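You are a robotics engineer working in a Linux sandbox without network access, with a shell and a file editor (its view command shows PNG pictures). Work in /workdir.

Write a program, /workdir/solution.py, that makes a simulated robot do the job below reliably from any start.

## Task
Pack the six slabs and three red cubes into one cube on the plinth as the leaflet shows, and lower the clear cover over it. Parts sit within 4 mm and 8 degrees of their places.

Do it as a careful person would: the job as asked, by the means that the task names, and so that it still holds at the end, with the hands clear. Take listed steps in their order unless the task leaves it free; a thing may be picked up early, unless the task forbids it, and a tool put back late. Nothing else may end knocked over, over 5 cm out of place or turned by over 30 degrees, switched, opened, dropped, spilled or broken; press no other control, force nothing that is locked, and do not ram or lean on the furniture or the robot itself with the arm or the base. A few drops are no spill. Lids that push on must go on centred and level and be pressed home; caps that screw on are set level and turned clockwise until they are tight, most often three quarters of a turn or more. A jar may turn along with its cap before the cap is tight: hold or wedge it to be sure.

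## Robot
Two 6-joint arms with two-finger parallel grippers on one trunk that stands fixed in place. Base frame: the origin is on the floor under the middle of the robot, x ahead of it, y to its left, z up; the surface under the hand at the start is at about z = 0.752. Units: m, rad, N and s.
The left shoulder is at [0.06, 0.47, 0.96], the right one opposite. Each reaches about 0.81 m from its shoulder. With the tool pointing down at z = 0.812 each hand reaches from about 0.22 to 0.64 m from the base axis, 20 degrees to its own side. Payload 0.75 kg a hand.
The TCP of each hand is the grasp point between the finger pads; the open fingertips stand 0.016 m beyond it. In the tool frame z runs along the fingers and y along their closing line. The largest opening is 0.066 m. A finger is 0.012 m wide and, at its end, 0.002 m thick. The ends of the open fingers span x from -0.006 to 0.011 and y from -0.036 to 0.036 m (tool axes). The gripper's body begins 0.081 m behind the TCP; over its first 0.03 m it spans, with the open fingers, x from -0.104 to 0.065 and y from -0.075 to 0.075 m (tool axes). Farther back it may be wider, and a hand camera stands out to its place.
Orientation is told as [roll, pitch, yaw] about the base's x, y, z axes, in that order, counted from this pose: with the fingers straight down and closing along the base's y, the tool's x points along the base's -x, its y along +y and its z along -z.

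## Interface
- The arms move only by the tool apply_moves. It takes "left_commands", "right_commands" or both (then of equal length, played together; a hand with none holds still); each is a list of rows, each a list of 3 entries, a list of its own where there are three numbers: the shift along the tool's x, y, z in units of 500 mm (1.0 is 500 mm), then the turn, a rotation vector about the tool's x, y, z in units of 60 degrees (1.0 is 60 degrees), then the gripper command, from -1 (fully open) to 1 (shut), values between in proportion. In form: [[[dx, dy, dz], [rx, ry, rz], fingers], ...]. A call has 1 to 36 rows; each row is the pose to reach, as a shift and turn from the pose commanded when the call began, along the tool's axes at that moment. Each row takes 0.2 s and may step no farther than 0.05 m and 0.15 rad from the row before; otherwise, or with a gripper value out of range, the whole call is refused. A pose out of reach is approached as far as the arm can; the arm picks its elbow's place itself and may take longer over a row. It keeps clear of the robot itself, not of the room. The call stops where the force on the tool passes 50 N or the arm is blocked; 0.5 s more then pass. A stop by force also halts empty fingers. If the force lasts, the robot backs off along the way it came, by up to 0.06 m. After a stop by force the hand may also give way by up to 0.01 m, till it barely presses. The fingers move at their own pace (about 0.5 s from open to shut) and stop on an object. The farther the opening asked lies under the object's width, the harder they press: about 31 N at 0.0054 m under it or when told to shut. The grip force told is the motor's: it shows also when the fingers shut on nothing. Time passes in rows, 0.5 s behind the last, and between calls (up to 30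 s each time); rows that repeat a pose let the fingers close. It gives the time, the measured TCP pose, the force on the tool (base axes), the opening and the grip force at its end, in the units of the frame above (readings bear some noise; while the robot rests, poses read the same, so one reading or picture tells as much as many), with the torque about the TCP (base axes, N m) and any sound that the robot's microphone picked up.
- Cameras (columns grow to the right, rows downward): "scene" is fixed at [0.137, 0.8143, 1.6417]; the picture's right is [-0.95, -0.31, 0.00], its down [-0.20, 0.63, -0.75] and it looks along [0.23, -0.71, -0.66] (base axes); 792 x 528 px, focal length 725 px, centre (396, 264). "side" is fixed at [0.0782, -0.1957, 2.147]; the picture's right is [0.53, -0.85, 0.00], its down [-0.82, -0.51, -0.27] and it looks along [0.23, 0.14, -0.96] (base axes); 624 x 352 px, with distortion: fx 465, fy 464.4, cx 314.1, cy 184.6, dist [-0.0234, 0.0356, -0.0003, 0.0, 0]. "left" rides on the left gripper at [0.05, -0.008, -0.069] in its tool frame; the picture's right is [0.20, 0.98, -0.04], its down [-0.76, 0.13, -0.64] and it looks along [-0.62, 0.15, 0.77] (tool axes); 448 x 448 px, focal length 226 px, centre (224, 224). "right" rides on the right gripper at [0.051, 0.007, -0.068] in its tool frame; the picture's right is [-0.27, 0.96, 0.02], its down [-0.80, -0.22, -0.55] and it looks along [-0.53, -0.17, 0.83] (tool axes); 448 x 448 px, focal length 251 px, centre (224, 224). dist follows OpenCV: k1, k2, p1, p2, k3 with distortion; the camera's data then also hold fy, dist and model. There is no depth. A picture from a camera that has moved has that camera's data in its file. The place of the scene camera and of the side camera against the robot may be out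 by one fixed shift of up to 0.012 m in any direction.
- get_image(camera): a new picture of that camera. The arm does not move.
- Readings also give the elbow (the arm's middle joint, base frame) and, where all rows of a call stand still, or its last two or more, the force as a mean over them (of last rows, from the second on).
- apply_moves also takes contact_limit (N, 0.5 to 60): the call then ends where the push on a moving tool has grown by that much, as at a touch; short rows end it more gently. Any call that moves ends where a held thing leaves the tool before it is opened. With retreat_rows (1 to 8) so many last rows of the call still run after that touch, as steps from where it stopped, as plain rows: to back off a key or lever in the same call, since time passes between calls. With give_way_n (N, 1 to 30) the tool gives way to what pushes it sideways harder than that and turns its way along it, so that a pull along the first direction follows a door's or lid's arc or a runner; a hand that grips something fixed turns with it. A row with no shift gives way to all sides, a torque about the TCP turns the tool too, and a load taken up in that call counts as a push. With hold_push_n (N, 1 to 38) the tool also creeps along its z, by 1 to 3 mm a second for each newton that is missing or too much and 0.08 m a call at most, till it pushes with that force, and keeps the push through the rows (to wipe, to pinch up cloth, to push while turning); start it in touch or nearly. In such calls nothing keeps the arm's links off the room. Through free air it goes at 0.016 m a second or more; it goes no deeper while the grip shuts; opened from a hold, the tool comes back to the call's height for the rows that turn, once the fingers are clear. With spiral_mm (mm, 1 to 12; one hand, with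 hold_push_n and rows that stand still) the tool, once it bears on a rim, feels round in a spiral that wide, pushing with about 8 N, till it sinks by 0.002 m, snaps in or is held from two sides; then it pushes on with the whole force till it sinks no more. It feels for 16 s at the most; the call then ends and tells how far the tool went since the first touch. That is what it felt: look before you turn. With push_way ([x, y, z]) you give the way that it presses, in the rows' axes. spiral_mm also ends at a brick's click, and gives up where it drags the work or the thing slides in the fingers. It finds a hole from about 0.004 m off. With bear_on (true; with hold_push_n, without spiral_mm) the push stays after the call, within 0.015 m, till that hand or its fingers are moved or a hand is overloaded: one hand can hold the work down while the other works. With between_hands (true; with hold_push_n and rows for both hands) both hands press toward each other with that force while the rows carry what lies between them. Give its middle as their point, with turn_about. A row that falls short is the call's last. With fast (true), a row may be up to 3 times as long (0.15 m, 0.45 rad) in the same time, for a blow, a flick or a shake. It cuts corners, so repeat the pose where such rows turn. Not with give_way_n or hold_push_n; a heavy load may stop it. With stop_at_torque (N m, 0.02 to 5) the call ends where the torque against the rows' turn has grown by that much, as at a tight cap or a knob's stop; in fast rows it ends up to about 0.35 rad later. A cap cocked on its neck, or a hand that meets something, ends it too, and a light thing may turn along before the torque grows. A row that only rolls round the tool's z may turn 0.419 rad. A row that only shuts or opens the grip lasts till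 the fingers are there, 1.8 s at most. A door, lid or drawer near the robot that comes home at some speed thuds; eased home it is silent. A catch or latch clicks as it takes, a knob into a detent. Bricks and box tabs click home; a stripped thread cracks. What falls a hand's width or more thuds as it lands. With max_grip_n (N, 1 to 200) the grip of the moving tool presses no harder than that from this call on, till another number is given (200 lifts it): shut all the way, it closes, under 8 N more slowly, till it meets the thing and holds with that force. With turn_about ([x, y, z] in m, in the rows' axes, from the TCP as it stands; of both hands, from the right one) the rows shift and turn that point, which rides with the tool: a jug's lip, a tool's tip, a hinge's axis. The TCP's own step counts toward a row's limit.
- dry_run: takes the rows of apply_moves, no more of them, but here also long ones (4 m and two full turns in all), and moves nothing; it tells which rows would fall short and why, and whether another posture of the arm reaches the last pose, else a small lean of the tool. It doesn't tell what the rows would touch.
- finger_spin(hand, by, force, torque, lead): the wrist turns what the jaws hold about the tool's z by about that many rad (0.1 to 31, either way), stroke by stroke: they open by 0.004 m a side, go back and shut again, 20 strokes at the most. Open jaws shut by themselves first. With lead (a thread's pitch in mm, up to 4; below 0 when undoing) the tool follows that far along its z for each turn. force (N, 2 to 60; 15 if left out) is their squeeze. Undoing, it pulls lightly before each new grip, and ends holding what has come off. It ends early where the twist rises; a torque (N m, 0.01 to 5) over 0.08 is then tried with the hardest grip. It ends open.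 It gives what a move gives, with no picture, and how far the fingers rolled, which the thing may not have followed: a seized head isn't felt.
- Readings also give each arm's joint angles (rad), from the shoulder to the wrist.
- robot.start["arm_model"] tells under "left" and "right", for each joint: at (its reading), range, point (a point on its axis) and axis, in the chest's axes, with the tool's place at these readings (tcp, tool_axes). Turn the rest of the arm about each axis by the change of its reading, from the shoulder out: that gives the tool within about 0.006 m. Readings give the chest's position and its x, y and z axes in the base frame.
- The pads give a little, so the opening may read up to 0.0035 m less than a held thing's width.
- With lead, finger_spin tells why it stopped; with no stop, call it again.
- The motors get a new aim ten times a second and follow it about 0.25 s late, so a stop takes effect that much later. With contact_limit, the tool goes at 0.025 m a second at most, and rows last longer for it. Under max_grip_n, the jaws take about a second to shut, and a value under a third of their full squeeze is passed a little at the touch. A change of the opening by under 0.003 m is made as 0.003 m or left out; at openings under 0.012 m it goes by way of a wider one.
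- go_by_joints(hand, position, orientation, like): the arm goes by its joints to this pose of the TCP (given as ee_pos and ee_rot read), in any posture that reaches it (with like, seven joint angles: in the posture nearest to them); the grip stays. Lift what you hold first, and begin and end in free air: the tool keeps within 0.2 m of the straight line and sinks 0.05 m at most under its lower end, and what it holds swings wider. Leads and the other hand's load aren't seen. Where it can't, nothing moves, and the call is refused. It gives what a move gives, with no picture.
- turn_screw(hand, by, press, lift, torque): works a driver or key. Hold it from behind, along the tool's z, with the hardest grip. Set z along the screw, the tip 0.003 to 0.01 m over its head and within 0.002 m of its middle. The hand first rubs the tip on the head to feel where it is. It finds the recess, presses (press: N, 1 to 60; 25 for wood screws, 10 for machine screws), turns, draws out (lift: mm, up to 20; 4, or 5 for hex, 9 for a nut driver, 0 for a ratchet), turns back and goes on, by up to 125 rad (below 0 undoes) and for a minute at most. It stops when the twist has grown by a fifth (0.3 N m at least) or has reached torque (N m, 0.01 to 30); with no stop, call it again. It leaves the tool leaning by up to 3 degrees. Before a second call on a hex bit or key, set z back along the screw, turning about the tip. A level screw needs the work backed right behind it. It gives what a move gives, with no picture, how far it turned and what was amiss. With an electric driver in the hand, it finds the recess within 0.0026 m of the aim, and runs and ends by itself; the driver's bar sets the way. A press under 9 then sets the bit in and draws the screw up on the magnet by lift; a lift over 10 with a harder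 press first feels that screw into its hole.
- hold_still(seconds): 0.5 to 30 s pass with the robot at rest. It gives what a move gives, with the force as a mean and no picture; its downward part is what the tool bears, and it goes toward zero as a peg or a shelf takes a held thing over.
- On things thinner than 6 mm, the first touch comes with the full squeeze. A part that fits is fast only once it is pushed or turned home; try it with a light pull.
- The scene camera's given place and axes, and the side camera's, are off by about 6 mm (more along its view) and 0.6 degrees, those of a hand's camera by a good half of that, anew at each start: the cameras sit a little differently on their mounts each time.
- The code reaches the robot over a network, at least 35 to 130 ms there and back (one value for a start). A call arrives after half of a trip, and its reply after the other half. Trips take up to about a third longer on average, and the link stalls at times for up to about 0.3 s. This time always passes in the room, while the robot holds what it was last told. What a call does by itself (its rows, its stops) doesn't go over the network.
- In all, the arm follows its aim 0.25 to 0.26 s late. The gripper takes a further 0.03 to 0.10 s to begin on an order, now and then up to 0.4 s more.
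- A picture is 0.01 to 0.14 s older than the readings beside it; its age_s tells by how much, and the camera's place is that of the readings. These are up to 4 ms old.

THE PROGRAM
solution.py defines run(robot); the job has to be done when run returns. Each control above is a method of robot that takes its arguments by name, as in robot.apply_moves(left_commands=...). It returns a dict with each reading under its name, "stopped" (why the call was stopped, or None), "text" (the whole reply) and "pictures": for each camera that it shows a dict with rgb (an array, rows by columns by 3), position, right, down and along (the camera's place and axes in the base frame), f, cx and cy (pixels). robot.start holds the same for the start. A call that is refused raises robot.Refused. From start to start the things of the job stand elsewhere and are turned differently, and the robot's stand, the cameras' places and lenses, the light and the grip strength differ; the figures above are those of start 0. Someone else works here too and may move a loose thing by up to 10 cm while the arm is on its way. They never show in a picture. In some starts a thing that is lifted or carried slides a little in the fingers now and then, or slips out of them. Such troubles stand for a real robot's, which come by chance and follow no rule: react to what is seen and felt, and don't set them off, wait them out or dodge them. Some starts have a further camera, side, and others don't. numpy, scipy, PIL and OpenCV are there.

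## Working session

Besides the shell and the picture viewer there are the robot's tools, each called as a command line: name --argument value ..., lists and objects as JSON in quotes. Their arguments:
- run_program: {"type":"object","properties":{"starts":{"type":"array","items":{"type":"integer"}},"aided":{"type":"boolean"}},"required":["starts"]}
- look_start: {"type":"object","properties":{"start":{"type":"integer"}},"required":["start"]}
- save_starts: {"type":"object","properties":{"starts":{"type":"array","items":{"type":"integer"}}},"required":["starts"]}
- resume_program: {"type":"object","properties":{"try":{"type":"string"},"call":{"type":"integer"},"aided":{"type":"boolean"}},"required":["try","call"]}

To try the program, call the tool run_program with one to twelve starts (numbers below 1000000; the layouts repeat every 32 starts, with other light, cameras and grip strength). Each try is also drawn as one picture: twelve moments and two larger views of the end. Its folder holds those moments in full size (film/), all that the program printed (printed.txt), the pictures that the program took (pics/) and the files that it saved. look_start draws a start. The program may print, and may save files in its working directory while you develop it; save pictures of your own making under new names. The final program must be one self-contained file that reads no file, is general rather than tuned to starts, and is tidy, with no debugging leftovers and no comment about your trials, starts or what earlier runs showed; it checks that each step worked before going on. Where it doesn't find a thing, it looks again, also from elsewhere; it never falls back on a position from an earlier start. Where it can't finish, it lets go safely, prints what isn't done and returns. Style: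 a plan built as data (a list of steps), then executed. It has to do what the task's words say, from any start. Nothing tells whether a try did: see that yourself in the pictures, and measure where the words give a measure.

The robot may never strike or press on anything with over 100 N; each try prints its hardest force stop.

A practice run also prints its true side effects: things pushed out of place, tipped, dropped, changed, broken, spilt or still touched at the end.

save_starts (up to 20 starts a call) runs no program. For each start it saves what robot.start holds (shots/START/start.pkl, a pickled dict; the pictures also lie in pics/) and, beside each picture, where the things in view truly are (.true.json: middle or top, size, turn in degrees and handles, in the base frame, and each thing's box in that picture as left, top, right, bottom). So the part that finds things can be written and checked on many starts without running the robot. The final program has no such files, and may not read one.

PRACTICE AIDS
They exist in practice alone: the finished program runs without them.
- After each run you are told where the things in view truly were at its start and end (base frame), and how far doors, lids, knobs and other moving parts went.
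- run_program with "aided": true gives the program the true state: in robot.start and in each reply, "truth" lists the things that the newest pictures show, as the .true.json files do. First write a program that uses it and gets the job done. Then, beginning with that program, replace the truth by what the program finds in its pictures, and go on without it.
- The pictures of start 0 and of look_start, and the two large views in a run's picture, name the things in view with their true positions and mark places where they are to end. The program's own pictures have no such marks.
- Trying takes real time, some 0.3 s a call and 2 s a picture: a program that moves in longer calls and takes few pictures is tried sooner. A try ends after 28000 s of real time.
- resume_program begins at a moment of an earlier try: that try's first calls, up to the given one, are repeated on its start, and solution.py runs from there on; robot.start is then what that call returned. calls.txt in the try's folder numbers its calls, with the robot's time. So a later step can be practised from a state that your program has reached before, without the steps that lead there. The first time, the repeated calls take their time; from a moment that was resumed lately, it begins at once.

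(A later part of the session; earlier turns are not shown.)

```bash
cd /workdir && cat src/a_geometry.py src/b_belief.py
```

```text
"""Packs the block cube on its plinth as the leaflet shows and lowers the cover over it.

The hand cameras follow the edges of all things of the job, and one Kalman filter holds their
poses together with the errors of the arms. The plinth is drawn into easy reach of both hands,
packed step by step, pushed back and covered. Each step is looked at before the next begins.
"""
import contextlib
import itertools
from collections import namedtuple

import cv2
import numpy as np
from scipy.linalg import block_diag
from scipy.spatial.transform import Rotation

MM = 0.001
DEG = np.pi / 180
X, Y, Z = np.eye(3)
FINGERS_DOWN = np.diag([-1.0, 1.0, -1.0])
inverse = np.linalg.inv
norm = np.linalg.norm


class Setback(Exception):
    """A move did not have the wanted result; the step may be tried again."""


# ---------------------------------------------------------------------------------- geometry

def rotation(vector):
    return cv2.Rodrigues(np.asarray(vector, float))[0]


def pose(position=(0, 0, 0), axes=np.eye(3)):
    matrix = np.eye(4)
    matrix[:3, :3], matrix[:3, 3] = axes, position
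    return matrix


def carry(matrix, points):
    """Points given in a pose's own frame, in the frame that the pose is given in."""
    return np.asarray(points) @ matrix[:3, :3].T + matrix[:3, 3]


def moved(matrix, shift=(0, 0, 0), turn=(0, 0, 0)):
    """The pose shifted, and turned about its own origin."""
    return pose(matrix[:3, 3] + shift, rotation(turn) @ matrix[:3, :3])


def twist(start, end):
    """The shift and the turn, six numbers, that lead from one pose to another."""
    turn = Rotation.from_matrix(end[:3, :3] @ start[:3, :3].T).as_rotvec()
    return np.r_[end[:3, 3] - start[:3, 3], turn]


def unit(vectors):
    return vectors / np.maximum(norm(vectors, axis=-1, keepdims=True), 1e-12)


def heading_of(vector):
    return np.arctan2(vector[1], vector[0])


def grid(*values):
    return np.stack(np.meshgrid(*values, indexing="ij"), -1).reshape(-1, len(values))


def box_distance(points, half):
    """Signed distance of points from a box about the origin."""
    beyond = np.abs(points) - half
    return norm(np.maximum(beyond, 0), axis=-1) + np.minimum(beyond.max(-1), 0)


# ------------------------------------------------------------------------------------ shapes
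# The kit's proportions; its true size is one common factor, which is measured.

CELL = 24 * MM
PLAY = 0.2 * MM
PLINTH_HALF, PLINTH_HEIGHT = 55 * MM, 24 * MM
RECESS_HALF, RIM_HEIGHT = 36.4 * MM, 4 * MM
COVER_HALF, COVER_HEIGHT, COVER_TRIM = 41.6 * MM, 75.2 * MM, 4 * MM
KNOB_RADIUS, KNOB_TOP = 11.8 * MM, 101.2 * MM
BOARD_HALF, BOARD_BORDER = np.array([85, 98, 5.4]) * MM, 5 * MM
FINGERTIP, PAD_MIDDLE, PAD_HALF, WIDEST = 15.5 * MM, 3.7 * MM, 5 * MM, 66 * MM

LIGHT, DARK, RED, GREEN, BLUE, GOLD = CONTRAST_BITS = 1 << np.arange(6)
HUES = {"red": RED, "green": GREEN, "blue": BLUE, "cream": GOLD}

# An edge joins two faces, which leave it along "wing" and "other". "contrast" holds the ways in
# which its first face may stand out. A faint edge counts only while its second face, which is
# "depth" wide, is seen broadly enough to part it from the next edge.
Edge = namedtuple("Edge", "start end wing other contrast bevel depth", defaults=(0, 1e3))
Shape = namedtuple("Shape", "edges solids half")


def shape(edges, solids, half):
    return Shape(Edge(*map(np.array, zip(*edges))), np.reshape(solids, (-1, 2, 3)), np.array(half))


def box_between(corner, opposite):
    """A box as its middle and its half sizes."""
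    return (corner + opposite) / 2, abs(corner - opposite) / 2


def sides(half):
    """For each side of a rectangle: its outward direction and its two ends."""
    for out, along in ((X, Y), (Y, X), (-X, Y), (-Y, X)):
        yield out, (out - along) * half, (out + along) * half


def block_shape(colour, cells):
    half = np.array(cells) * CELL / 2 - PLAY * (X + Y)
    bright, up, bevel = HUES[colour] | LIGHT, half * Z, 0.5 * MM
    edges = []
    for out, a, b in sides(half):
        edges.append(Edge(a + up, b + up, -out, -Z, bright, bevel))
        edges.append(Edge(a - up, b - up, -out, Z, bright | DARK, bevel, 2 * half[2]))
    for corner in grid((-1, 1), (-1, 1), (0,)):
        edges.append(Edge(corner * half - up, corner * half + up, -corner * X, -corner * Y,
                          bright | DARK, bevel))
    return shape(edges, [(np.zeros(3), half)], half)


def plinth_shape():
    half = np.array([PLINTH_HALF, PLINTH_HALF, PLINTH_HEIGHT / 2])
    top, floor, bevel = half * Z, (half[2] - RIM_HEIGHT) * Z, 0.7 * MM
    edges, solids = [], [(-RIM_HEIGHT / 2 * Z, half - RIM_HEIGHT / 2 * Z)]
    for (out, a, b), (_, c, d) in zip(sides(PLINTH_HALF), sides(RECESS_HALF)):
        edges.append(Edge(a + top, b + top, -out, -Z, LIGHT, bevel))
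        edges.append(Edge(c + top, d + top, out, -Z, LIGHT | DARK | RED | GREEN, bevel))
        solids.append(box_between(a + top, d + floor))
    return shape(edges, solids, half)


def board_shape():
    top, edges = BOARD_HALF * Z, []
    for (out, a, b), (_, c, d) in zip(sides(BOARD_HALF), sides(BOARD_HALF - BOARD_BORDER)):
        edges.append(Edge(a + top, b + top, -out, -Z, LIGHT, 0.7 * MM))
        edges.append(Edge(c + top, d + top, out, out, LIGHT))
    return shape(edges, [(np.zeros(3), BOARD_HALF)], BOARD_HALF)


def cover_shape():
    """The gold trim round the top and the foot. The walls mirror so much that they hide things."""
    half = np.array([COVER_HALF, COVER_HALF, COVER_HEIGHT / 2])
    knob = np.array([KNOB_RADIUS, KNOB_RADIUS, (KNOB_TOP - COVER_HEIGHT) / 2])
    top, foot = half * Z, (COVER_TRIM - half[2]) * Z
    edges, solids = [], [(top + knob * Z, knob)]
    for level, inset, wing, other in ((top, 0, -1, -Z), (top, COVER_TRIM, 1, -Z), (foot, -0.6 * MM, -1, -Z), (foot, 1.4 * MM, 1, Z)):
        edges += [Edge(a + level, b + level, wing * out, other, GOLD | LIGHT) for out, a, b in sides(COVER_HALF - inset)]
    solids += [box_between(a + top, b - top - 3 * MM * out) for out, a, b in sides(COVER_HALF)]
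    return shape(edges, solids, half)


def finger_shape(opening):
    """The straight edges near the fingertips, in the tool's frame."""
    ends = np.array([(-0.9, 0, 16), (-14.8, 3.75, -24), (0, 0, 15.1), (8, 0, 15.1),
                     (8.8, 1, 16), (14.4, 13.5, -12)]) * MM
    edges = []
    for side in (-1, 1):
        a, b, c, d, e, f = ends * (1, side, 1) + (side * opening / 2 - 0.5 * MM) * Y
        edges += [Edge(a, b, X, X, DARK), Edge(c, d, -Z, -Z, DARK), Edge(e, f, -X, -X, DARK)]
    return shape(edges, [], np.zeros(3))


def finger_points(opening, side, depths):
    """Points on the surface of one finger, at these distances behind its tip."""
    across, out, depth = grid((-1, -0.5, 0, 0.5, 1), (0, 1), depths).T
    half_width = PAD_HALF + np.where(across > 0, 0.22, 0.35) * depth
    thickness = 1.5 * MM + 0.45 * depth
    return np.c_[PAD_MIDDLE + across * half_width, side * (opening / 2 + out * thickness),
                 FINGERTIP - depth]


STANDING, LYING = (2, 1, 2), (2, 2, 1)
FORMS = {"board": [board_shape()], "plinth": [plinth_shape()], "cover": [cover_shape()],
         "red": [block_shape("red", (1, 1, 1))],
         "green": [block_shape("green", STANDING), block_shape("green", LYING)],
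         "blue": [block_shape("blue", STANDING), block_shape("blue", LYING)],
         "cream": [block_shape("cream", LYING), block_shape("cream", STANDING)]}
KIT = {"blue": 2, "green": 2, "plinth": 1, "cover": 1, "cream": 2, "red": 3, "board": 2}
FLAT = ("board", "plinth")
TABLE_GUESS = 0.752
ROBOT_PLATE = np.array([(0, 0, 0.7), (0.175, 0.7, 0.139)])
WORK_AREA = np.array([(0.2, -0.5), (0.72, 0.55)])


# ------------------------------------------------------------------------------------ belief

def spread(across, up, tilt, turn):
    """The covariance of a pose, from deviations in mm and degrees."""
    return np.diag([across * MM, across * MM, up * MM, tilt * DEG, tilt * DEG, turn * DEG]) ** 2


# How a thing may move: in any way, flat on what bears it, or hardly at all.
LOOSE, LEVEL, WEDGED = spread(1, 0.7, 1, 1.5), spread(1, 0.02, 0.02, 0.8), spread(0.1, 0.02, 0.02, 0.1)


def screw_map(frame):
    """Takes a shift and turn in a frame's axes to a twist about the base's origin."""
    axes = frame[:3, :3]
    return np.block([[axes, np.cross(frame[:3, 3], axes.T).T], [0 * axes, axes]])


class Belief:
    """A Kalman filter over the errors of all uncertain values and frames."""

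    def __init__(self):
        self.items, self.cov = [], np.zeros((0, 0))

    def add(self, item, cov):
        start = len(self.cov)
        self.items.append(item)
        self.cov = block_diag(self.cov, cov)
        return slice(start, len(self.cov))

    def state(self):
        return [item.value for item in self.items], self.cov.copy()

    def restore(self, state):
        self.cov = state[1].copy()
        for item, value in zip(self.items, state[0]):
            item.value = value

    def correct(self, change):
        for item in self.items:
            item.correct(change[item.span])

    def solve(self, rows, misses, weights):
        """The change that these measurements ask for, and the covariance after them."""
        weighted = rows.T * weights
        cov = np.linalg.solve(np.eye(len(self.cov)) + self.cov @ (weighted @ rows), self.cov)
        return cov @ (weighted @ misses), (cov + cov.T) / 2


class Value:
    def __init__(self, belief, value, cov):
        self.belief, self.value = belief, value
        self.span = belief.add(self, cov)

    def correct(self, change):
        self.value = self.value + change

    def rows(self):
        return np.eye(len(self.belief.cov))[self.span]

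    def cov(self):
        return self.belief.cov[self.span, self.span]

    def widened(self, cov):
        """A covariance of this value as one of the whole state."""
        return self.rows().T @ cov @ self.rows()

    def loosen(self, cov):
        self.belief.cov += self.widened(cov)

    def reset(self, value, cov, memory=0.0):
        """Begins anew at this value; "memory" is the share of the old error that stays."""
        self.value = value
        self.belief.cov[self.span] *= memory
        self.belief.cov[:, self.span] *= memory
        self.loosen(cov)

    def pin(self, indices, misses, deviations):
        """Takes in that some entries are known to be off by these amounts."""
        change, self.belief.cov = self.belief.solve(
            self.rows()[indices], np.array(misses), np.array(deviations) ** -2.0)
        self.belief.correct(change)


class Frame(Value):
    """An uncertain pose within a parent frame."""

    def __init__(self, belief, parent, value, cov):
        super().__init__(belief, value, cov)
        self.parent = parent

    def correct(self, change):
        self.value = moved(self.value, change[:3], change[3:])

    def ground(self):
        return self.parent.place() if self.parent else np.eye(4)

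    def place(self):
        return self.ground() @ self.value

    def lever(self):
        return screw_map(self.ground() @ pose(self.value[:3, 3]))

    def motion(self):
        """How the frame moves with each entry of the filter's state."""
        return self.lever() @ self.rows() + (self.parent.motion() if self.parent else 0)

    def attach(self, parent):
        """From now on the frame moves with this parent."""
        relative = self.motion() - parent.motion()
        self.value, self.parent = inverse(parent.place()) @ self.place(), parent
        step = np.eye(len(self.belief.cov))
        step[self.span] = np.linalg.solve(self.lever(), relative)
        self.belief.cov = step @ self.belief.cov @ step.T


class Body(Frame):
    """A thing of the job. Its frame lies in its middle."""

    def __init__(self, kind, parent, form, size):
        super().__init__(parent.belief, parent, np.eye(4), np.zeros((6, 6)))
        self.kind, self.shape, self.size = kind, form, size
        self.known, self.seen_from, self.missed, self.hues = False, [], 0, {}
        self.freedom = self.full_freedom = LEVEL if kind in FLAT else LOOSE

    def half(self):
        return self.shape.half * self.size.value

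    def wander(self, amount):
        """The covariance of a move by about so many mm and degrees."""
        return amount ** 2 * self.freedom

    def upright(self, form):
        """Names the axes anew after the body was turned over into this shape."""
        turn = max(fitting_turns(self, form), key=lambda turn: self.place()[2, :3] @ turn[2])
        self.value, self.shape = self.value @ pose(axes=turn.T), form

    def corners(self):
        return grid((-1, 1), (-1, 1), (-1, 1)) * self.half()


class Linkage(Value):
    """An arm's six joints; the uncertain value is what their readings are off by."""

    JOINTS = [0, 1, 3, 4, 5, 6]

    def __init__(self, belief, start, side):
        super().__init__(belief, np.zeros(6), np.diag([0.6, 0.7, 1.0, 1.5, 2.0, 2.5]) ** 2 * DEG ** 2)
        model = start["arm_model"][side]
        chest = pose(start["chest position"], np.transpose(start["chest axes"]))
        self.zero, self.limits, points, axes = (
            np.array(model[name])[self.JOINTS] for name in ("at", "range", "point", "axis"))
        self.points, self.axes = carry(chest, points), unit(axes @ chest[:3, :3].T)
        self.tcp = chest @ pose(model["tcp"], Rotation.from_matrix(model["tool_axes"]).as_matrix().T)
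        self.angles = self.zero

    def forward(self, angles):
        """The tool's pose, and each joint's twist about the base's origin."""
        link, points, axes = np.eye(4), [], []
        for point, axis, turn in zip(self.points, self.axes, angles - self.zero):
            points.append(carry(link, point))
            axes.append(link[:3, :3] @ axis)
            turned = rotation(axis * turn)
            link = link @ pose(point - turned @ point, turned)
        return link @ self.tcp, np.c_[np.cross(points, axes), axes].T

    def backward(self, goal, angles):
        """The angles near the given ones that bring the tool to the goal, or None."""
        for _ in range(25):
            tool, screws = self.forward(angles)
            miss = twist(tool, goal)
            if norm(miss) < 1e-6:
                return angles
            step = np.linalg.solve(screws, screw_map(pose(tool[:3, 3])) @ miss)
            angles = angles + step * min(1, 0.5 / np.abs(step).max())
        return None

    def place(self):
        return self.forward(self.angles + self.value)[0]

    def motion(self):
        return self.forward(self.angles + self.value)[1] @ self.rows()


class Hand:
    """What is known of one hand: where its tool and its camera are and how wide it is open."""

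    SLACK = spread(1.2, 1.2, 0.5, 0.4)
    JITTER = spread(0.35, 0.35, 0.12, 0.12)

    def __init__(self, belief, start, side):
        self.side = side
        self.linkage = Linkage(belief, start, side)
        self.tool = Frame(belief, self.linkage, np.eye(4), self.SLACK)
        self.bracket = inverse(self.told(start)) @ camera_pose(start["pictures"][side])
        self.camera = Frame(belief, self.tool, self.bracket, spread(2.5, 2.5, 0.25, 0.25))
        self.opening = start[side + "_grip_width"]
        self.fingers = Body("fingers", self.tool, None, Value(belief, np.ones(3), np.zeros((3, 3))))

    def told(self, reading):
        """The tool's pose as a reading tells it."""
        axes = Rotation.from_euler("xyz", reading[self.side + "_ee_rot"]).as_matrix()
        return pose(reading[self.side + "_ee_pos"], axes @ FINGERS_DOWN)

    def follow(self, told, near=None):
        """Takes in a new told pose. The farther the arm went, the more its slack has changed."""
        angles = self.linkage.backward(told, self.linkage.angles if near is None else near)
        travel = norm((angles - self.linkage.angles) * (5, 5, 4, 2, 2, 1.2))
        memory = np.exp(-travel)
        slack = memory * twist(np.eye(4), self.tool.value)
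        self.tool.reset(moved(np.eye(4), slack[:3], slack[3:]),
                        (1 - memory ** 2) * self.SLACK + min(1, 0.1 + 30 * travel) * self.JITTER, memory)
        self.linkage.angles = angles


def camera_pose(picture):
    axes = np.transpose([picture["right"], picture["down"], picture["along"]])
    return pose(picture["position"], Rotation.from_matrix(axes).as_matrix())
```

```bash
cd /workdir && cat src/c_vision.py
```

```text
# ------------------------------------------------------------------------------------ vision

# For each contrast bit, the mix of the logarithms of red, green and blue that shows it.
MIXES = np.float32([(0.2, 0.2, 0.2), (-0.2, -0.2, -0.2), (1, -0.9, 0), (-0.6, 1.1, -0.4),
                    (-0.6, 0.1, 0.6), (0, 0.7, -0.6)])
HALF_SURE = 0.025
DIRECTIONS = 12
CREASE = 0.25
SIGHT = 0.35
SLIP = np.diag([0.7 * MM, 0.1 * MM, 0.7 * MM, 0.2 * DEG, 1.2 * DEG, 0.2 * DEG]) ** 2

# Limits of hue (degrees), saturation and brightness for the upper face of each kind of thing.
COLOURS = {"red": ((-25, 0.25, 0.38), (30, 1, 1)), "green": ((62, 0.12, 0.3), (165, 1, 1)),
           "blue": ((185, 0.15, 0.36), (240, 1, 1)), "cream": ((0, 0, 0.55), (105, 0.56, 1)),
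           "plinth": ((-3, 0.27, 0.25), (48, 0.8, 1)), "cover": ((-3, 0.24, 0.38), (48, 0.9, 1)),
           "board": ((230, 0.04, 0.12), (372, 0.38, 0.8))}
BROWNER = 9  # by so many degrees of hue a wooden cube differs from a red one, at least

# What a new find must reach: the share of its edges in sight, the share of those that the picture
# bears out, the number of such edges, and the share of its upper face that has its colour.
PROOF = {"board": (0.5, 0.8, 8, 0.45), "plinth": (0.75, 0.8, 6, 0.6), "cover": (0.7, 0.8, 6, 0.8),
         "block": (0.8, 0.87, 4, 0.8)}

Samples = namedtuple("Samples", "points normals contrast weight owner edge")
Match = namedtuple("Match", "share found edges")
UNSEEN = Match(0, 0, 0)


def edge_sight(form, size, eyes):
    """For eyes in a shape's frame and each edge: how surely it shows, its normal, its bevel's shift.

    The normal stands on the plane through the eye and the edge, toward the edge's first face. An
    outline shows surely; a crease between two faces shows only if they are lit differently.
    """
    edges = form.edges
    along = unit(edges.end - edges.start)
    rays = (edges.start + edges.end) / 2 * size - eyes[..., None, :]
    normals = unit(np.cross(along, rays))
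    first, second = (normals * edges.wing).sum(-1), (normals * edges.other).sum(-1)
    outline = first * second > 0
    crease = ((rays * (edges.wing + edges.other)).sum(-1) > 0) & (along[:, 2] == 0)
    shows = np.maximum(outline, CREASE * crease) * (abs(second) * edges.depth > 0.018 * norm(rays, axis=-1))
    outer = np.where((abs(first) < abs(second))[..., None], edges.wing, edges.other)
    offsets = np.where(outline[..., None], outer, (edges.wing + edges.other) / 2)
    return shows, normals * np.sign(first)[..., None], offsets * edges.bevel[:, None]


class View:
    """One picture of a hand camera."""

    def __init__(self, picture, hand):
        self.hand, self.camera = hand, hand.camera
        self.focal, self.centre = picture["f"], np.array([picture["cx"], picture["cy"]]) - 0.5
        self.colours = cv2.GaussianBlur(np.float32(picture["rgb"]), (0, 0), 0.7)
        self.logs = np.log(self.colours + 20)
        self.hsv = cv2.cvtColor(cv2.GaussianBlur(self.colours / 255, (0, 0), 1), cv2.COLOR_RGB2HSV)
        slopes = np.array([[cv2.Sobel(self.logs @ mix, -1, *order) / 8 for order in ((1, 0), (0, 1))]
                           for mix in MIXES])
        steepness = norm(slopes, axis=1, keepdims=True)
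        self.slopes = slopes * steepness / (steepness ** 2 + HALF_SURE ** 2)
        self.maps = {}
        fingers = [carry(hand.tool.place(), finger_points(hand.opening, side, (0, 0.065)))
                   for side in (-1, 1)]
        self.free = 1 - self.paint(fingers, 5)

    def eye(self):
        return self.camera.place()[:3, 3]

    def project(self, points):
        local = carry(inverse(self.camera.place()), points)
        return local[..., :2] * self.focal / np.maximum(local[..., 2:], 0.005) + self.centre

    def land(self, pixels, height):
        """Where the rays through pixels meet a level plane; flat and long rays are left out."""
        rays = np.c_[pixels - self.centre, np.full(len(pixels), self.focal)]
        rays = unit(rays) @ self.camera.place()[:3, :3].T
        drop = self.eye()[2] - height
        rays = rays[-rays[:, 2] > max(0.55, drop / SIGHT)]
        return self.eye() - rays * drop / rays[:, 2:]

    def paint(self, hulls, margin):
        """A mask of the convex hulls of these sets of points."""
        mask = np.zeros(self.logs.shape[:2], np.float32)
        for points in hulls:
            cv2.fillConvexPoly(mask, cv2.convexHull(np.int32(self.project(points).round())), 1)
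        return cv2.dilate(mask, np.ones((2 * margin + 1,) * 2))

    def coloured(self, kind):
        low, high = np.float32(COLOURS[kind])
        return ((self.hsv - low) % 360 < high - low + 0.01).all(2) * self.free

    @staticmethod
    def read(image, pixels):
        """The image's values at an array of places; 0 outside."""
        places = np.float32(pixels).reshape(-1, 2)
        padded = np.resize(places, (len(places) // 1024 + 1, 1024, 2))
        values = cv2.remap(image, padded, None, cv2.INTER_LINEAR).reshape((-1,) + image.shape[2:])
        return values[:len(places)].reshape(pixels.shape[:-1] + image.shape[2:])

    def edge_map(self, contrast, direction, blur):
        """How much each pixel's neighbourhood looks like an edge of this kind."""
        if (contrast, direction) not in self.maps:
            angle = np.float32(2 * np.pi * direction / DIRECTIONS)
            rise = np.max([slope[0] * np.cos(angle) + slope[1] * np.sin(angle)
                           for slope, bit in zip(self.slopes, CONTRAST_BITS) if contrast & bit], 0)
            rise = np.square(np.square(np.maximum(rise, 0)))
            self.maps[contrast, direction] = rise if contrast == DARK else rise * self.free
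        if (contrast, direction, blur) not in self.maps:
            self.maps[contrast, direction, blur] = cv2.GaussianBlur(self.maps[contrast, direction], (0, 0), blur)
        return self.maps[contrast, direction, blur]

    def likeness(self, points, normals, contrast, blur):
        """For each edge, how well the picture agrees with it at each of its points."""
        across = normals @ self.camera.place()[:3, :2]
        turns = np.arctan2(across[:, 1], across[:, 0]) / (2 * np.pi)
        keys = contrast * DIRECTIONS + np.int32(np.round(turns * DIRECTIONS)) % DIRECTIONS
        pixels, scores = self.project(points), np.zeros(points.shape[:2])
        for key in np.unique(keys):
            scores[keys == key] = self.read(self.edge_map(*divmod(key, DIRECTIONS), blur), pixels[keys == key])
        return scores

    def measure(self, samples, reach):
        """For each sample: how many pixels off its edge lies, how sure that is, pixels per metre."""
        camera = self.camera.place()
        across = samples.normals @ camera[:3, :2]
        gain = self.focal / norm(across, axis=1) / carry(inverse(camera), samples.points)[:, 2]
        across = unit(across)[:, None]
        steps = np.arange(-reach - 1, reach + 1.1, 0.5)
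        line = self.project(samples.points)[:, None] + across * steps[:, None]
        along = across[..., ::-1] * (1, -1)
        profile = np.mean([self.read(self.colours, line + along * k) for k in (-1.5, 0, 1.5)], 0)
        rise = np.log((profile[:, 3:-1] + 20) / (profile[:, 1:-3] + 20))
        rise = np.maximum(rise @ MIXES.T * (samples.contrast[:, None, None] & CONTRAST_BITS > 0), 0).max(2)
        steep = norm(profile[:, 2:] - profile[:, :-2], axis=2)
        before, peak, after = steep[:, :-2], steep[:, 1:-1], steep[:, 2:]
        rise = rise * ((peak >= before) & (peak > after) & (peak > 2))
        places = steps[2:-2] + 0.25 * (after - before) / np.maximum(2 * peak - before - after, 1e-3)
        best = np.arange(len(rise)), (rise * np.exp(-(steps[2:-2] / reach) ** 2)).argmax(1)
        sure = rise[best] ** 4 / (rise[best] ** 4 + HALF_SURE ** 4)
        return np.clip(places[best], -reach, reach), sure, gain


class Scene:
    """The things of the job, as the hand cameras have seen them."""

    def __init__(self, belief):
        self.belief, self.random = belief, np.random.default_rng(0)
        self.sought = None
        self.table = Frame(belief, None, pose(TABLE_GUESS * Z), spread(0, 8, 0, 0))
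        self.size = Value(belief, np.ones(3), np.full((3, 3), 0.04 ** 2))
        board_size = Value(belief, np.ones(3), np.diag([0.05, 0.05, 0]) ** 2)
        self.bodies = [Body(kind, self.table, FORMS[kind][0], board_size if kind == "board" else self.size)
                       for kind, count in KIT.items() for _ in range(count)]
        self.plinth, self.cover = (body for body in self.bodies if body.kind in ("plinth", "cover"))

    def known(self, *kinds):
        return [body for body in self.bodies if body.known and (body.kind in kinds or not kinds)]

    def riders(self, carrier):
        return [body for body in self.known() if body.parent is carrier]

    def sample(self, view, bodies):
        """Points on the edges of these bodies that nothing hides, and each body's share in sight."""
        eye, parts = view.eye(), []
        for owner, body in enumerate(bodies):
            place, size, edges = body.place(), body.size.value, body.shape.edges
            shows, normals, offsets = edge_sight(body.shape, size, carry(inverse(place), eye))
            starts, ends = (carry(place, points * size + offsets) for points in edges[:2])
            lengths = norm(unit(starts - eye) - unit(ends - eye), axis=1) * view.focal
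            counts = np.minimum(np.int32(lengths / 4), 30) * (shows > 0)
            edge = np.repeat(np.arange(len(counts)), counts)
            part = (np.arange(len(edge)) - (np.cumsum(counts) - counts)[edge] + 1) / (counts[edge] + 1)
            weight = shows[edge] if body.parent is view.hand.tool and body.kind in HUES else np.ones(len(edge))
            parts.append((starts[edge] + (ends - starts)[edge] * part[:, None], normals[edge] @ place[:3, :3].T,
                          edges.contrast[edge] | DARK * (weight < 1), weight, np.full(len(edge), owner), 100 * owner + edge))
        points, _, contrast, _, owner, _ = columns = list(map(np.concatenate, zip(*parts)))
        pixels = view.project(points)
        shown = (abs(pixels - view.centre) < view.centre - 6).all(1)
        shown &= (contrast == DARK) | (view.read(view.free, pixels) > 0.99) & ~self.hidden(eye, points, bodies, owner)
        total = np.maximum(np.bincount(owner, minlength=len(bodies)), 1)
        return (Samples(*(column[shown] for column in columns)),
                np.bincount(owner[shown], minlength=len(bodies)) / total)

    def hidden(self, eye, points, bodies, owner):
        """Which of the points lie behind their own body's main solid, or behind or just past another body."""
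        hidden, lengths = np.zeros(len(points), bool), norm(points - eye, axis=1)
        for index, body in enumerate(bodies + [other for other in self.known() if other not in bodies]):
            inward, own = inverse(body.place()), owner == index
            origin, rays = carry(inward, eye), (points - eye) @ inward[:3, :3].T + 1e-12
            growth, last = np.where(own, -0.8, 1)[:, None] * MM, 1 - np.where(own, 1.5, 7) * MM / lengths
            for rank, (middle, half) in enumerate(body.shape.solids * body.size.value):
                near, far = ((middle - origin + sign * np.sign(rays) * (half + growth)) / rays for sign in (-1, 1))
                hidden |= (near.max(1) < np.minimum(far.min(1), last)) & (far.min(1) > 0) & (~own | (rank == 0))
        return hidden

    def leverage(self, view, bodies, samples):
        """How each sample moves against the camera with each entry of the filter's state."""
        slopes, camera = np.zeros(samples.points.shape + (len(self.belief.cov),)), view.camera.motion()
        for owner, body in enumerate(bodies):
            own, place, motion = samples.owner == owner, body.place(), body.motion() - camera
            points = samples.points[own]
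            growth = place[:3, :3] * (carry(inverse(place), points) / body.size.value)[:, None]
            slopes[own] = (motion[:3] + np.cross(points[:, None], np.eye(3)) @ motion[3:]
                           + growth @ body.size.rows())
        return slopes

    def align(self, view, bodies, cov):
        """Moves the belief, within a covariance, to where the bodies' edges suit the picture best.

        Random trials are drawn along the directions that show most, then narrowed to the best.
        """
        change, (variances, axes) = np.zeros(len(cov)), np.linalg.eigh(cov)
        basis = axes * np.sqrt(np.maximum(variances, 0))
        for _ in range(9):
            samples = self.sample(view, bodies)[0]
            samples = Samples(*(column[::len(column) // 300 + 1] for column in samples))
            if len(samples.points) < 10:
                break
            slopes = self.leverage(view, bodies, samples)
            gain = view.focal / norm(samples.points - view.eye(), axis=1) / np.sqrt(len(slopes))
            _, sizes, modes = np.linalg.svd(np.einsum("n,ni,nij->nj", gain, samples.normals, slopes) @ basis, False)
            if norm(sizes) < 0.8:
                break
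            basis = basis @ modes[:9].T
            trials = self.random.standard_normal((9, 700))
            points = samples.points[:, None] + (slopes @ basis @ trials).transpose(0, 2, 1)
            blur = 6 if norm(sizes) > 7 else 3 if norm(sizes) > 2.5 else 1.2
            scores = samples.weight @ view.likeness(points, samples.normals, samples.contrast, blur)
            best = trials[:, np.argsort(-scores)[:25]]
            self.belief.correct(basis @ best.mean(1))
            change += basis @ best.mean(1)
            basis = basis @ np.linalg.cholesky(np.cov(best) + 0.1 * np.eye(9))
        return change

    def match(self, view, bodies, cov=None):
        """Fits the belief to the bodies' edges in a view and tells how well each was found."""
        before = self.belief.state()
        change = self.align(view, bodies, before[1] if cov is None else cov)
        for reach in (5, 4, 3, 2.5, 2.5):
            samples, shares = self.sample(view, bodies)
            if len(samples.points) < 8:
                self.belief.restore(before)
                return [UNSEEN] * len(bodies)
            misses, sure, gain = view.measure(samples, reach)
            rows = np.einsum("n,ni,nij->nj", gain, samples.normals, self.leverage(view, bodies, samples))
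            left = misses
            for _ in range(3):
                weights = sure / (1 + (2.5 * left / reach) ** 2) ** 2 / (0.4 + 0.1 * np.bincount(samples.edge)[samples.edge])
                target, after = self.belief.solve(rows, misses + rows @ change, weights)
                left = misses - rows @ (target - change)
            self.belief.correct(target - change)
            change = target
        self.belief.cov = after
        hits, matches = sure * (abs(left) < 1.5), []
        for owner, share in enumerate(shares):
            own = samples.owner == owner
            edges = sum(hits[samples.edge == edge].mean() > 0.5 for edge in set(samples.edge[own]))
            matches.append(Match(share, np.average(hits[own], weights=samples.weight[own]), edges) if own.sum() >= 8 else UNSEEN)
        return matches

    @staticmethod
    def top_pixels(view, body, places, count):
        """For each pose of a body, a grid of pixels on its upper face; for the cover, on its knob."""
        middle, half = body.shape.solids[0] * (0.7, 0.7, 1) if body.kind == "cover" else (0, body.shape.half)
        probes = (grid(*[np.linspace(-0.65, 0.65, count)] * 2, (1,)) * half + middle) * body.size.value
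        return view.project(probes @ places[:, :3, :3].transpose(0, 2, 1) + places[:, None, :3, 3])

    def plausible(self, view, body):
        """Whether a body's upper face has its colour, and a block's is plain and borne by something."""
        pixels, = self.top_pixels(view, body, body.place()[None], 9)
        lowest = carry(body.place(), body.corners())[:, 2].min() - self.table.place()[2, 3]
        trace("plausible", body, view.read(view.coloured(body.kind), pixels).mean(), np.ptp(view.read(view.logs, pixels), axis=0).max(), lowest)
        return (view.read(view.coloured(body.kind), pixels).mean() >= PROOF.get(body.kind, PROOF["block"])[3]
                and (body.kind not in HUES or np.ptp(view.read(view.logs, pixels), axis=0).max() < 0.42)
                and (-8 * MM < lowest < 24 * MM or self.over_plinth(body.place()[:2, 3]))
                and (body.kind != "red" or self.hue(view, body) < self.reddest(view.hand) + BROWNER))

    def hue(self, view, body):
        pixels, = self.top_pixels(view, body, body.place()[None], 5)
        return np.median((view.read(view.hsv, pixels.round())[:, 0] + 180) % 360 - 180)

    def reddest(self, hand):
        """The least hue that one of the red cubes has for this hand's camera."""
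        return min((np.median(body.hues[hand]) for body in self.known("red") if hand in body.hues), default=np.inf)

    def weed_out(self, view, seen):
        """Forgets a cube that was taken for red but is browner than the others."""
        cubes = [body for body, match in seen.items() if body.kind == "red" and body.parent is self.table and match.share > 0.9]
        for body in cubes:
            body.hues.setdefault(view.hand, []).append(self.hue(view, body))
        for body in cubes:
            body.known = np.median(body.hues[view.hand]) < self.reddest(view.hand) + BROWNER
            trace("weed", body)

    def over_plinth(self, spots):
        return self.plinth.known & (norm(spots - self.plinth.place()[:2, 3], axis=-1) < 0.08)

    def guesses(self, view, body):
        """Likely shapes and poses of a body in a view, from its colour and its edges."""
        taken = view.paint([carry(other.place(), other.corners()) for other in self.known()
                            if other.kind == body.kind or other.kind not in ("board", "cover", "plinth")], 0)
        mask = cv2.erode(view.coloured(body.kind) * (1 - taken), np.ones((5, 5)))
        pixels, size, found = np.argwhere(mask[::2, ::2])[:, ::-1] * 2.0, body.size.value, []
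        levels = [0] if body.kind in FLAT else np.array([9, 23, 45, 68]) * MM
        stances = list(itertools.product(FORMS[body.kind], levels))
        for form, level in stances if body.kind == self.sought else stances[:1]:
            body.shape, foot = form, self.table.place()[2, 3] + level
            step = 2.5 * MM + form.half.max() / 30
            spots = view.land(pixels, foot + (form.solids.sum(1)[:, 2].max() + form.half[2]) * size[2])[:, :2]
            spots = spots[((spots > WORK_AREA[0]) & (spots < WORK_AREA[1])).all(1) & (self.over_plinth(spots) | (level == levels[0]))]
            spots = np.unique(np.round(spots / step), axis=0) * step
            if not len(spots):
                continue
            span = 90 if form.half[0] == form.half[1] else 180
            yaws = heading_of(body.place()[:3, 0]) + np.arange(-span / 2 * DEG, span / 2 * DEG, 1.2 * step / form.half.max())
            places = np.tile([pose((foot + form.half[2] * size[2]) * Z, rotation(yaw * Z)) for yaw in yaws], (len(spots), 1, 1))
            places[:, :2, 3] = np.repeat(spots, len(yaws), 0)
            fills = view.read(view.coloured(body.kind), self.top_pixels(view, body, places, 4)).mean(1)
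            keep = np.argsort(-fills)[:8000]
            places, fills, turns = places[keep], fills[keep], yaws[keep % len(yaws)]
            back = places[:, :3, :3].transpose(0, 2, 1)
            shows, normals, _ = edge_sight(form, size, (back @ (view.eye() - places[:, :3, 3])[..., None])[..., 0])
            index, edge = np.nonzero(shows)
            points = np.linspace(form.edges.start, form.edges.end, 9, axis=1)[:, 1::2] * size
            likeness = view.likeness(points[edge] @ back[index] + places[index, None, :3, 3], (normals @ back)[index, edge],
                                     form.edges.contrast[edge], 6 if body.kind == "board" else 3)
            scores = np.bincount(index, likeness.sum(1)) * fills
            for _ in range(5):
                best = scores.argmax()
                found.append((scores[best], form, places[best]))
                near = norm(places[:, :3, 3] - places[best, :3, 3], axis=1) < 0.5 * form.half.max()
                scores[near & (np.cos((turns - turns[best]) * 360 / span) > 0.5)] = 0
        found = [guess[1:] for guess in sorted(found, key=lambda guess: -guess[0]) if guess[0] > 0]
        return found[:14 if body.kind == self.sought else 6]

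    def find(self, view, body):
        """Looks for a body whose place is not known. Of a mere glimpse, the place is kept as a hint."""
        body.attach(self.table)
        body.freedom, flat = body.full_freedom, body.kind in FLAT
        before, hint, results = self.belief.state(), body.value, []
        for body.shape, place in self.guesses(view, body):
            body.reset(inverse(self.table.place()) @ place, spread(100, 0.6, 0.1, 60) if flat else spread(100, 6, 6, 60))
            near = spread(5, 0.1, 0.1, 3) if flat else spread(2, 3, 6, 6)
            match, = self.match(view, [body], body.widened(near) + body.size.widened(body.size.cov()))
            trace("find", view, body, match)
            if np.all(np.array(match) >= PROOF.get(body.kind, PROOF["block"])[:3]):
                if self.plausible(view, body):
                    results.append((match, body.shape, self.belief.state()))
            elif match.found > 0.95 and match.share > 0.4:
                hint = pose(body.value[:3, 3], hint[:3, :3])
            self.belief.restore(before)
        if not results:
            body.value = hint
            return None
        match, body.shape, state = max(results, key=lambda result: result[0].found + 0.3 * result[0].share)
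        self.belief.restore(state)
        body.known, body.seen_from, body.missed, body.hues = True, [], 0, {}
        return match

    def track(self, view):
        """Follows all known bodies in a view, looks for the others, and returns those seen."""
        for body in self.known():
            body.loosen(SLIP if body.parent is view.hand.tool else body.wander(0.1))
        before, seen = self.belief.state(), dict.fromkeys(self.known())
        while seen:
            matches = self.match(view, list(seen))
            trace("track", view, seen, matches)
            seen = {body: match for body, match in zip(seen, matches) if match.found > 0.55}
            if len(seen) == sum(match.share > 0 for match in matches):
                break
            self.belief.restore(before)
        for body in sorted(self.known(), key=lambda body: (body.parent is not view.hand.tool, -body.half()[0])):
            if match := self.regain(view, body, seen.get(body, UNSEEN).found):
                seen[body] = match
        for kind in KIT:
            for body in self.bodies:
                if body.kind == kind and not body.known:
                    if not (match := self.find(view, body)):
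                        break
                    seen[body] = match
        for body, match in seen.items():
            if match.share > 0.4 and match.found > 0.72:
                body.missed = 0
                if all(norm(eye - view.eye()) > 0.025 for eye in body.seen_from):
                    body.seen_from.append(view.eye())
        self.weed_out(view, seen)
        return seen

    def regain(self, view, body, found):
        """Looks round about for a body in plain sight of whose edges too small a share was found.

        A held body is looked for farther down, where it would be had it slid in the fingers.
        """
        tool, sight = view.hand.tool, view.eye() - body.place()[:3, 3]
        held, busy = body.parent is tool, any(other.parent is tool for other in self.bodies)
        if found > (0.9 if held else 0.75) or body.parent is self.plinth and (busy or not self.plinth.known or self.plinth.missed):
            return None
        share = self.sample(view, [body])[1][0]
        if not held and (share < 0.3 or norm(sight) > SIGHT or unit(sight)[2] < 0.55):
            return None
        before, results = self.belief.state(), []
        for slide, amount in ((0, 3), (3, 2), (6, 2), (9, 2), (12, 2), (0, 7)) if held else ((0, 3), (0, 7)):
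            body.correct(np.r_[-slide * MM * tool.place()[2, :3], 0, 0, 0])
            body.loosen(amount ** 2 * SLIP if held else body.wander(amount))
            matches = self.match(view, [body] + self.riders(body))
            merit = np.mean([matches[0].found] + [match.found for match in matches[1:] if match.share])
            results.append((merit - 0.012 * amount - 0.002 * slide, matches[0], self.belief.state()))
            self.belief.restore(before)
        _, match, state = max(results, key=lambda result: result[0])
        trace("again", view, body, match, found)
        if match.found > max(0.72, found + 0.08) and match.edges >= 3 - held:
            self.belief.restore(state)
            return match
        body.missed += not found and share > 0.6
        return None

    def clearance(self, points, ignore=()):
        """How far points are from the nearest known body; the least over the last axis."""
        least = box_distance(points - ROBOT_PLATE[0], ROBOT_PLATE[1])
        for body in self.known():
            if body not in ignore:
                local = carry(inverse(body.place()), points)
                for middle, half in body.shape.solids * body.size.value:
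                    least = np.minimum(least, box_distance(local - middle, half))
                if body.kind == "cover":
                    least = np.minimum(least, box_distance(local, body.half()))
        return least.min(-1)
```

```bash
cd /workdir && cat src/d_arm.py
```

```text
# -------------------------------------------------------------------------------------- arms

class Arm(Hand):
    """Moves a hand to true poses, allowing for the friction and the sag of its joints."""

    # How far each joint rests from its command after turning backward and forward (rad); for the
    # shoulder, per metre that the wrist stands out.
    LAG = np.array([(1.5, 90, 15, 3.3, 3.5, 3.5), (-2, 11, -1, -2.1, -4.5, -3.2)]) * 1e-3
    SAG = 3.5 * MM  # so far the hand may hang below its aim

    def __init__(self, robot, belief, side):
        super().__init__(belief, robot.start, side)
        self.robot, self.sign = robot, 1 if side == "left" else -1
        self.command, self.forward = self.linkage.angles, np.ones(6, int)
        self.grip, self.rest = -1.0, pose((0.3, 0.43 * self.sign, TABLE_GUESS + 0.24), FINGERS_DOWN)
        self.shoulder, elbow, wrist = self.linkage.points[[1, 2, 4]]
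        self.length = norm(elbow - self.shoulder) + norm(wrist - elbow)
        self.wrist = carry(inverse(self.linkage.tcp), wrist)

    def stretch(self, goal):
        """How much of the arm's length a pose takes."""
        return norm(carry(goal, self.wrist) - self.shoulder) / self.length

    def drawn_in(self, goal):
        """The pose, shifted level toward the shoulder if that is needed to reach it."""
        arm = carry(goal, self.wrist) - self.shoulder
        allowed = np.sqrt((0.99 * self.length) ** 2 - arm[2] ** 2)
        return moved(goal, arm * (X + Y) * min(0, allowed / norm(arm[:2]) - 1))

    def solve(self, goal, near=None):
        """The joint readings at which the tool truly has this pose, or None."""
        linkage = self.linkage
        if near is None:
            near = linkage.zero.copy()
            a, b = (carry(tool, self.wrist) - self.shoulder for tool in (linkage.tcp, goal))
            near[0] += (np.arctan2(b[1], b[0]) - np.arctan2(a[1], a[0])) * linkage.axes[0, 2]
            rest = inverse(linkage.forward(near)[0]) @ goal
            roll = np.arctan2(rest[1, 0] - rest[0, 1], rest[0, 0] + rest[1, 1])
            near[5] = (near[5] + roll * (linkage.axes[5] @ linkage.tcp[:3, 2]) + np.pi) % (2 * np.pi) - np.pi
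        angles = linkage.backward(goal @ inverse(self.tool.value), near + linkage.value)
        return None if angles is None else angles - linkage.value

    def reaches(self, goal):
        """Whether a pose is well inside the arm's range, with the wrist well bent."""
        angles = self.solve(goal) if self.stretch(goal) < 0.98 else None
        low, high = self.linkage.limits.T
        return angles is not None and angles[4] > 0.6 and all((angles > low + 0.2) & (angles < high - 0.2))

    def hull(self, opening):
        """Points on the fingers, the gripper's body and the camera, in the tool's frame."""
        depths = np.r_[0:24:3, 24:96:8] * MM
        body = grid(np.linspace(-104, 65, 12), np.linspace(-75, 75, 11), (-81,)) * MM
        camera = carry(self.bracket, grid((-20, 0, 20), (-20, 0, 20), (-20, 2)) * MM)
        return np.vstack([finger_points(opening, -1, depths), finger_points(opening, 1, depths), body, camera])

    def take(self, reading):
        self.opening = reading[self.side + "_grip_width"]
        self.follow(self.told(reading), np.array(reading[self.side + "_joint angles"])[Linkage.JOINTS])
        return reading["stopped"]

    def go_by_joints(self, told, **options):
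        """Goes to a pose as the readings tell it. After this the command is known exactly."""
        rolls = Rotation.from_matrix(told[:3, :3] @ FINGERS_DOWN).as_euler("xyz")
        self.take(self.robot.go_by_joints(hand=self.side, position=told[:3, 3].tolist(), orientation=rolls.tolist(), **options))
        self.command = self.linkage.backward(told, self.linkage.angles)

    def settle(self):
        """Commands the present pose anew: a stop, or a row that falls short, shifts the robot's own command."""
        command = self.linkage.angles - self.LAG[self.forward, range(6)] * self.loads(self.linkage.angles)
        self.go_by_joints(self.linkage.forward(command)[0], like=np.insert(command, 2, 0).tolist())

    def loads(self, angles):
        arm = carry(self.linkage.forward(angles)[0], self.wrist) - self.shoulder
        return np.array([1, norm(arm[:2]), 1, 1, 1, 1])

    def send(self, commands, **options):
        """Plays joint commands, one to a row."""
        for first in range(0, len(commands), 21):
            part, back = commands[first:first + 21], inverse(self.linkage.forward(self.command)[0])
            steps = [twist(np.eye(4), back @ self.linkage.forward(angles)[0]) for angles in part]
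            rows = [[(step[:3] / 0.5).tolist(), (step[3:] / (60 * DEG)).tolist(), self.grip] for step in steps]
            stopped = self.take(self.robot.apply_moves(**{self.side + "_commands": rows}, **options))
            self.command = part[-1]
            trace("sent", self)
            if stopped:
                trace("stopped", stopped)
                self.settle()
                raise Setback(f"the {self.side} arm was stopped: {stopped}")

    def run(self, path):
        """Leads the joints along a path. Where one turns back, its friction is taken up first."""
        commands, last = [self.command], self.linkage.angles
        for angles in path:
            forward = np.where(abs(angles - last) > 3e-4, angles > last, self.forward)
            lags = self.LAG[forward, range(6)] * self.loads(angles)
            for aim in [last - lags] * any(forward[1:3] != self.forward[1:3]) + [angles - lags]:
                step = twist(*(self.linkage.forward(end)[0] for end in (commands[-1], aim)))
                rows = int(max(norm(step[:3]) / 0.045, norm(step[3:]) / 0.14, *abs(aim - commands[-1]) / 0.3)) + 1
                commands += list(np.linspace(commands[-1], aim, rows + 1)[1:])
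            self.forward, last = forward, angles
        trace("aim", self, "run", last)
        self.send(commands[1:])

    def trim(self, point, shift):
        """Shifts a point of the tool a little, by the joints that slip most evenly."""
        screws = self.linkage.forward(self.linkage.angles)[1]
        slopes, ease = screws[:3] + np.cross(screws[3:].T, point).T, np.array([0.7, 0, 0, 0.5, 1, 0])
        turns = np.eye(6)[1] * (shift[2] + 0.5 * MM) / slopes[2, 1] * (not -1.2 * MM < shift[2] < self.SAG)
        turns += ease * (np.linalg.pinv(slopes[:2] * ease) @ (shift - slopes @ turns)[:2])
        forward = np.where(abs(turns) > 8e-4, turns > 0, self.forward)
        play = (self.LAG[self.forward, range(6)] - self.LAG[forward, range(6)]) * self.loads(self.linkage.angles)
        self.forward = forward
        trace("aim", self, "trim", self.linkage.angles + turns)
        self.send([self.command + 0.8 * (turns + play)])

    def sink(self, depth):
        """Lets the shoulder down, so that the hand comes to bear lightly on what is under it."""
        turn = np.eye(6)[1] * depth / self.loads(self.linkage.angles)[1]
        self.send([self.command + turn / 2, self.command + turn])

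    def line(self, goal, start, step):
        """Joint angles along the straight way from a posture to a pose."""
        end = self.solve(goal)
        if end is None or end[4] < 0.35:
            raise Setback(f"the {self.side} arm does not reach there")
        a, b = (self.linkage.forward(angles)[0] for angles in (start, end))
        turn = max(norm(twist(a, b)[3:]), abs(end[5] - start[5]) - abs(end[0] - start[0]))
        path = []
        for share in np.linspace(0, 1, int(max(norm(b[:3, 3] - a[:3, 3]) / step, turn / 0.12)) + 2)[1:]:
            near = start + share * (end - start)
            between = pose(a[:3, 3] + share * (b - a)[:3, 3], self.linkage.forward(near)[0][:3, :3])
            angles = self.linkage.backward(between, near) if self.stretch(between) < 0.99 else None
            path.append(near if angles is None else angles)
        return path

    def move(self, *goals, step=25 * MM):
        path = [self.linkage.angles]
        for goal in goals:
            path += self.line(self.drawn_in(goal), path[-1], step)
        self.run(path[1:])

    def set_opening(self, opening, **options):
        self.grip = float(np.clip(1 - 2 * opening / WIDEST, -1, 1))
        self.send([self.command] * 2, **options)
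```

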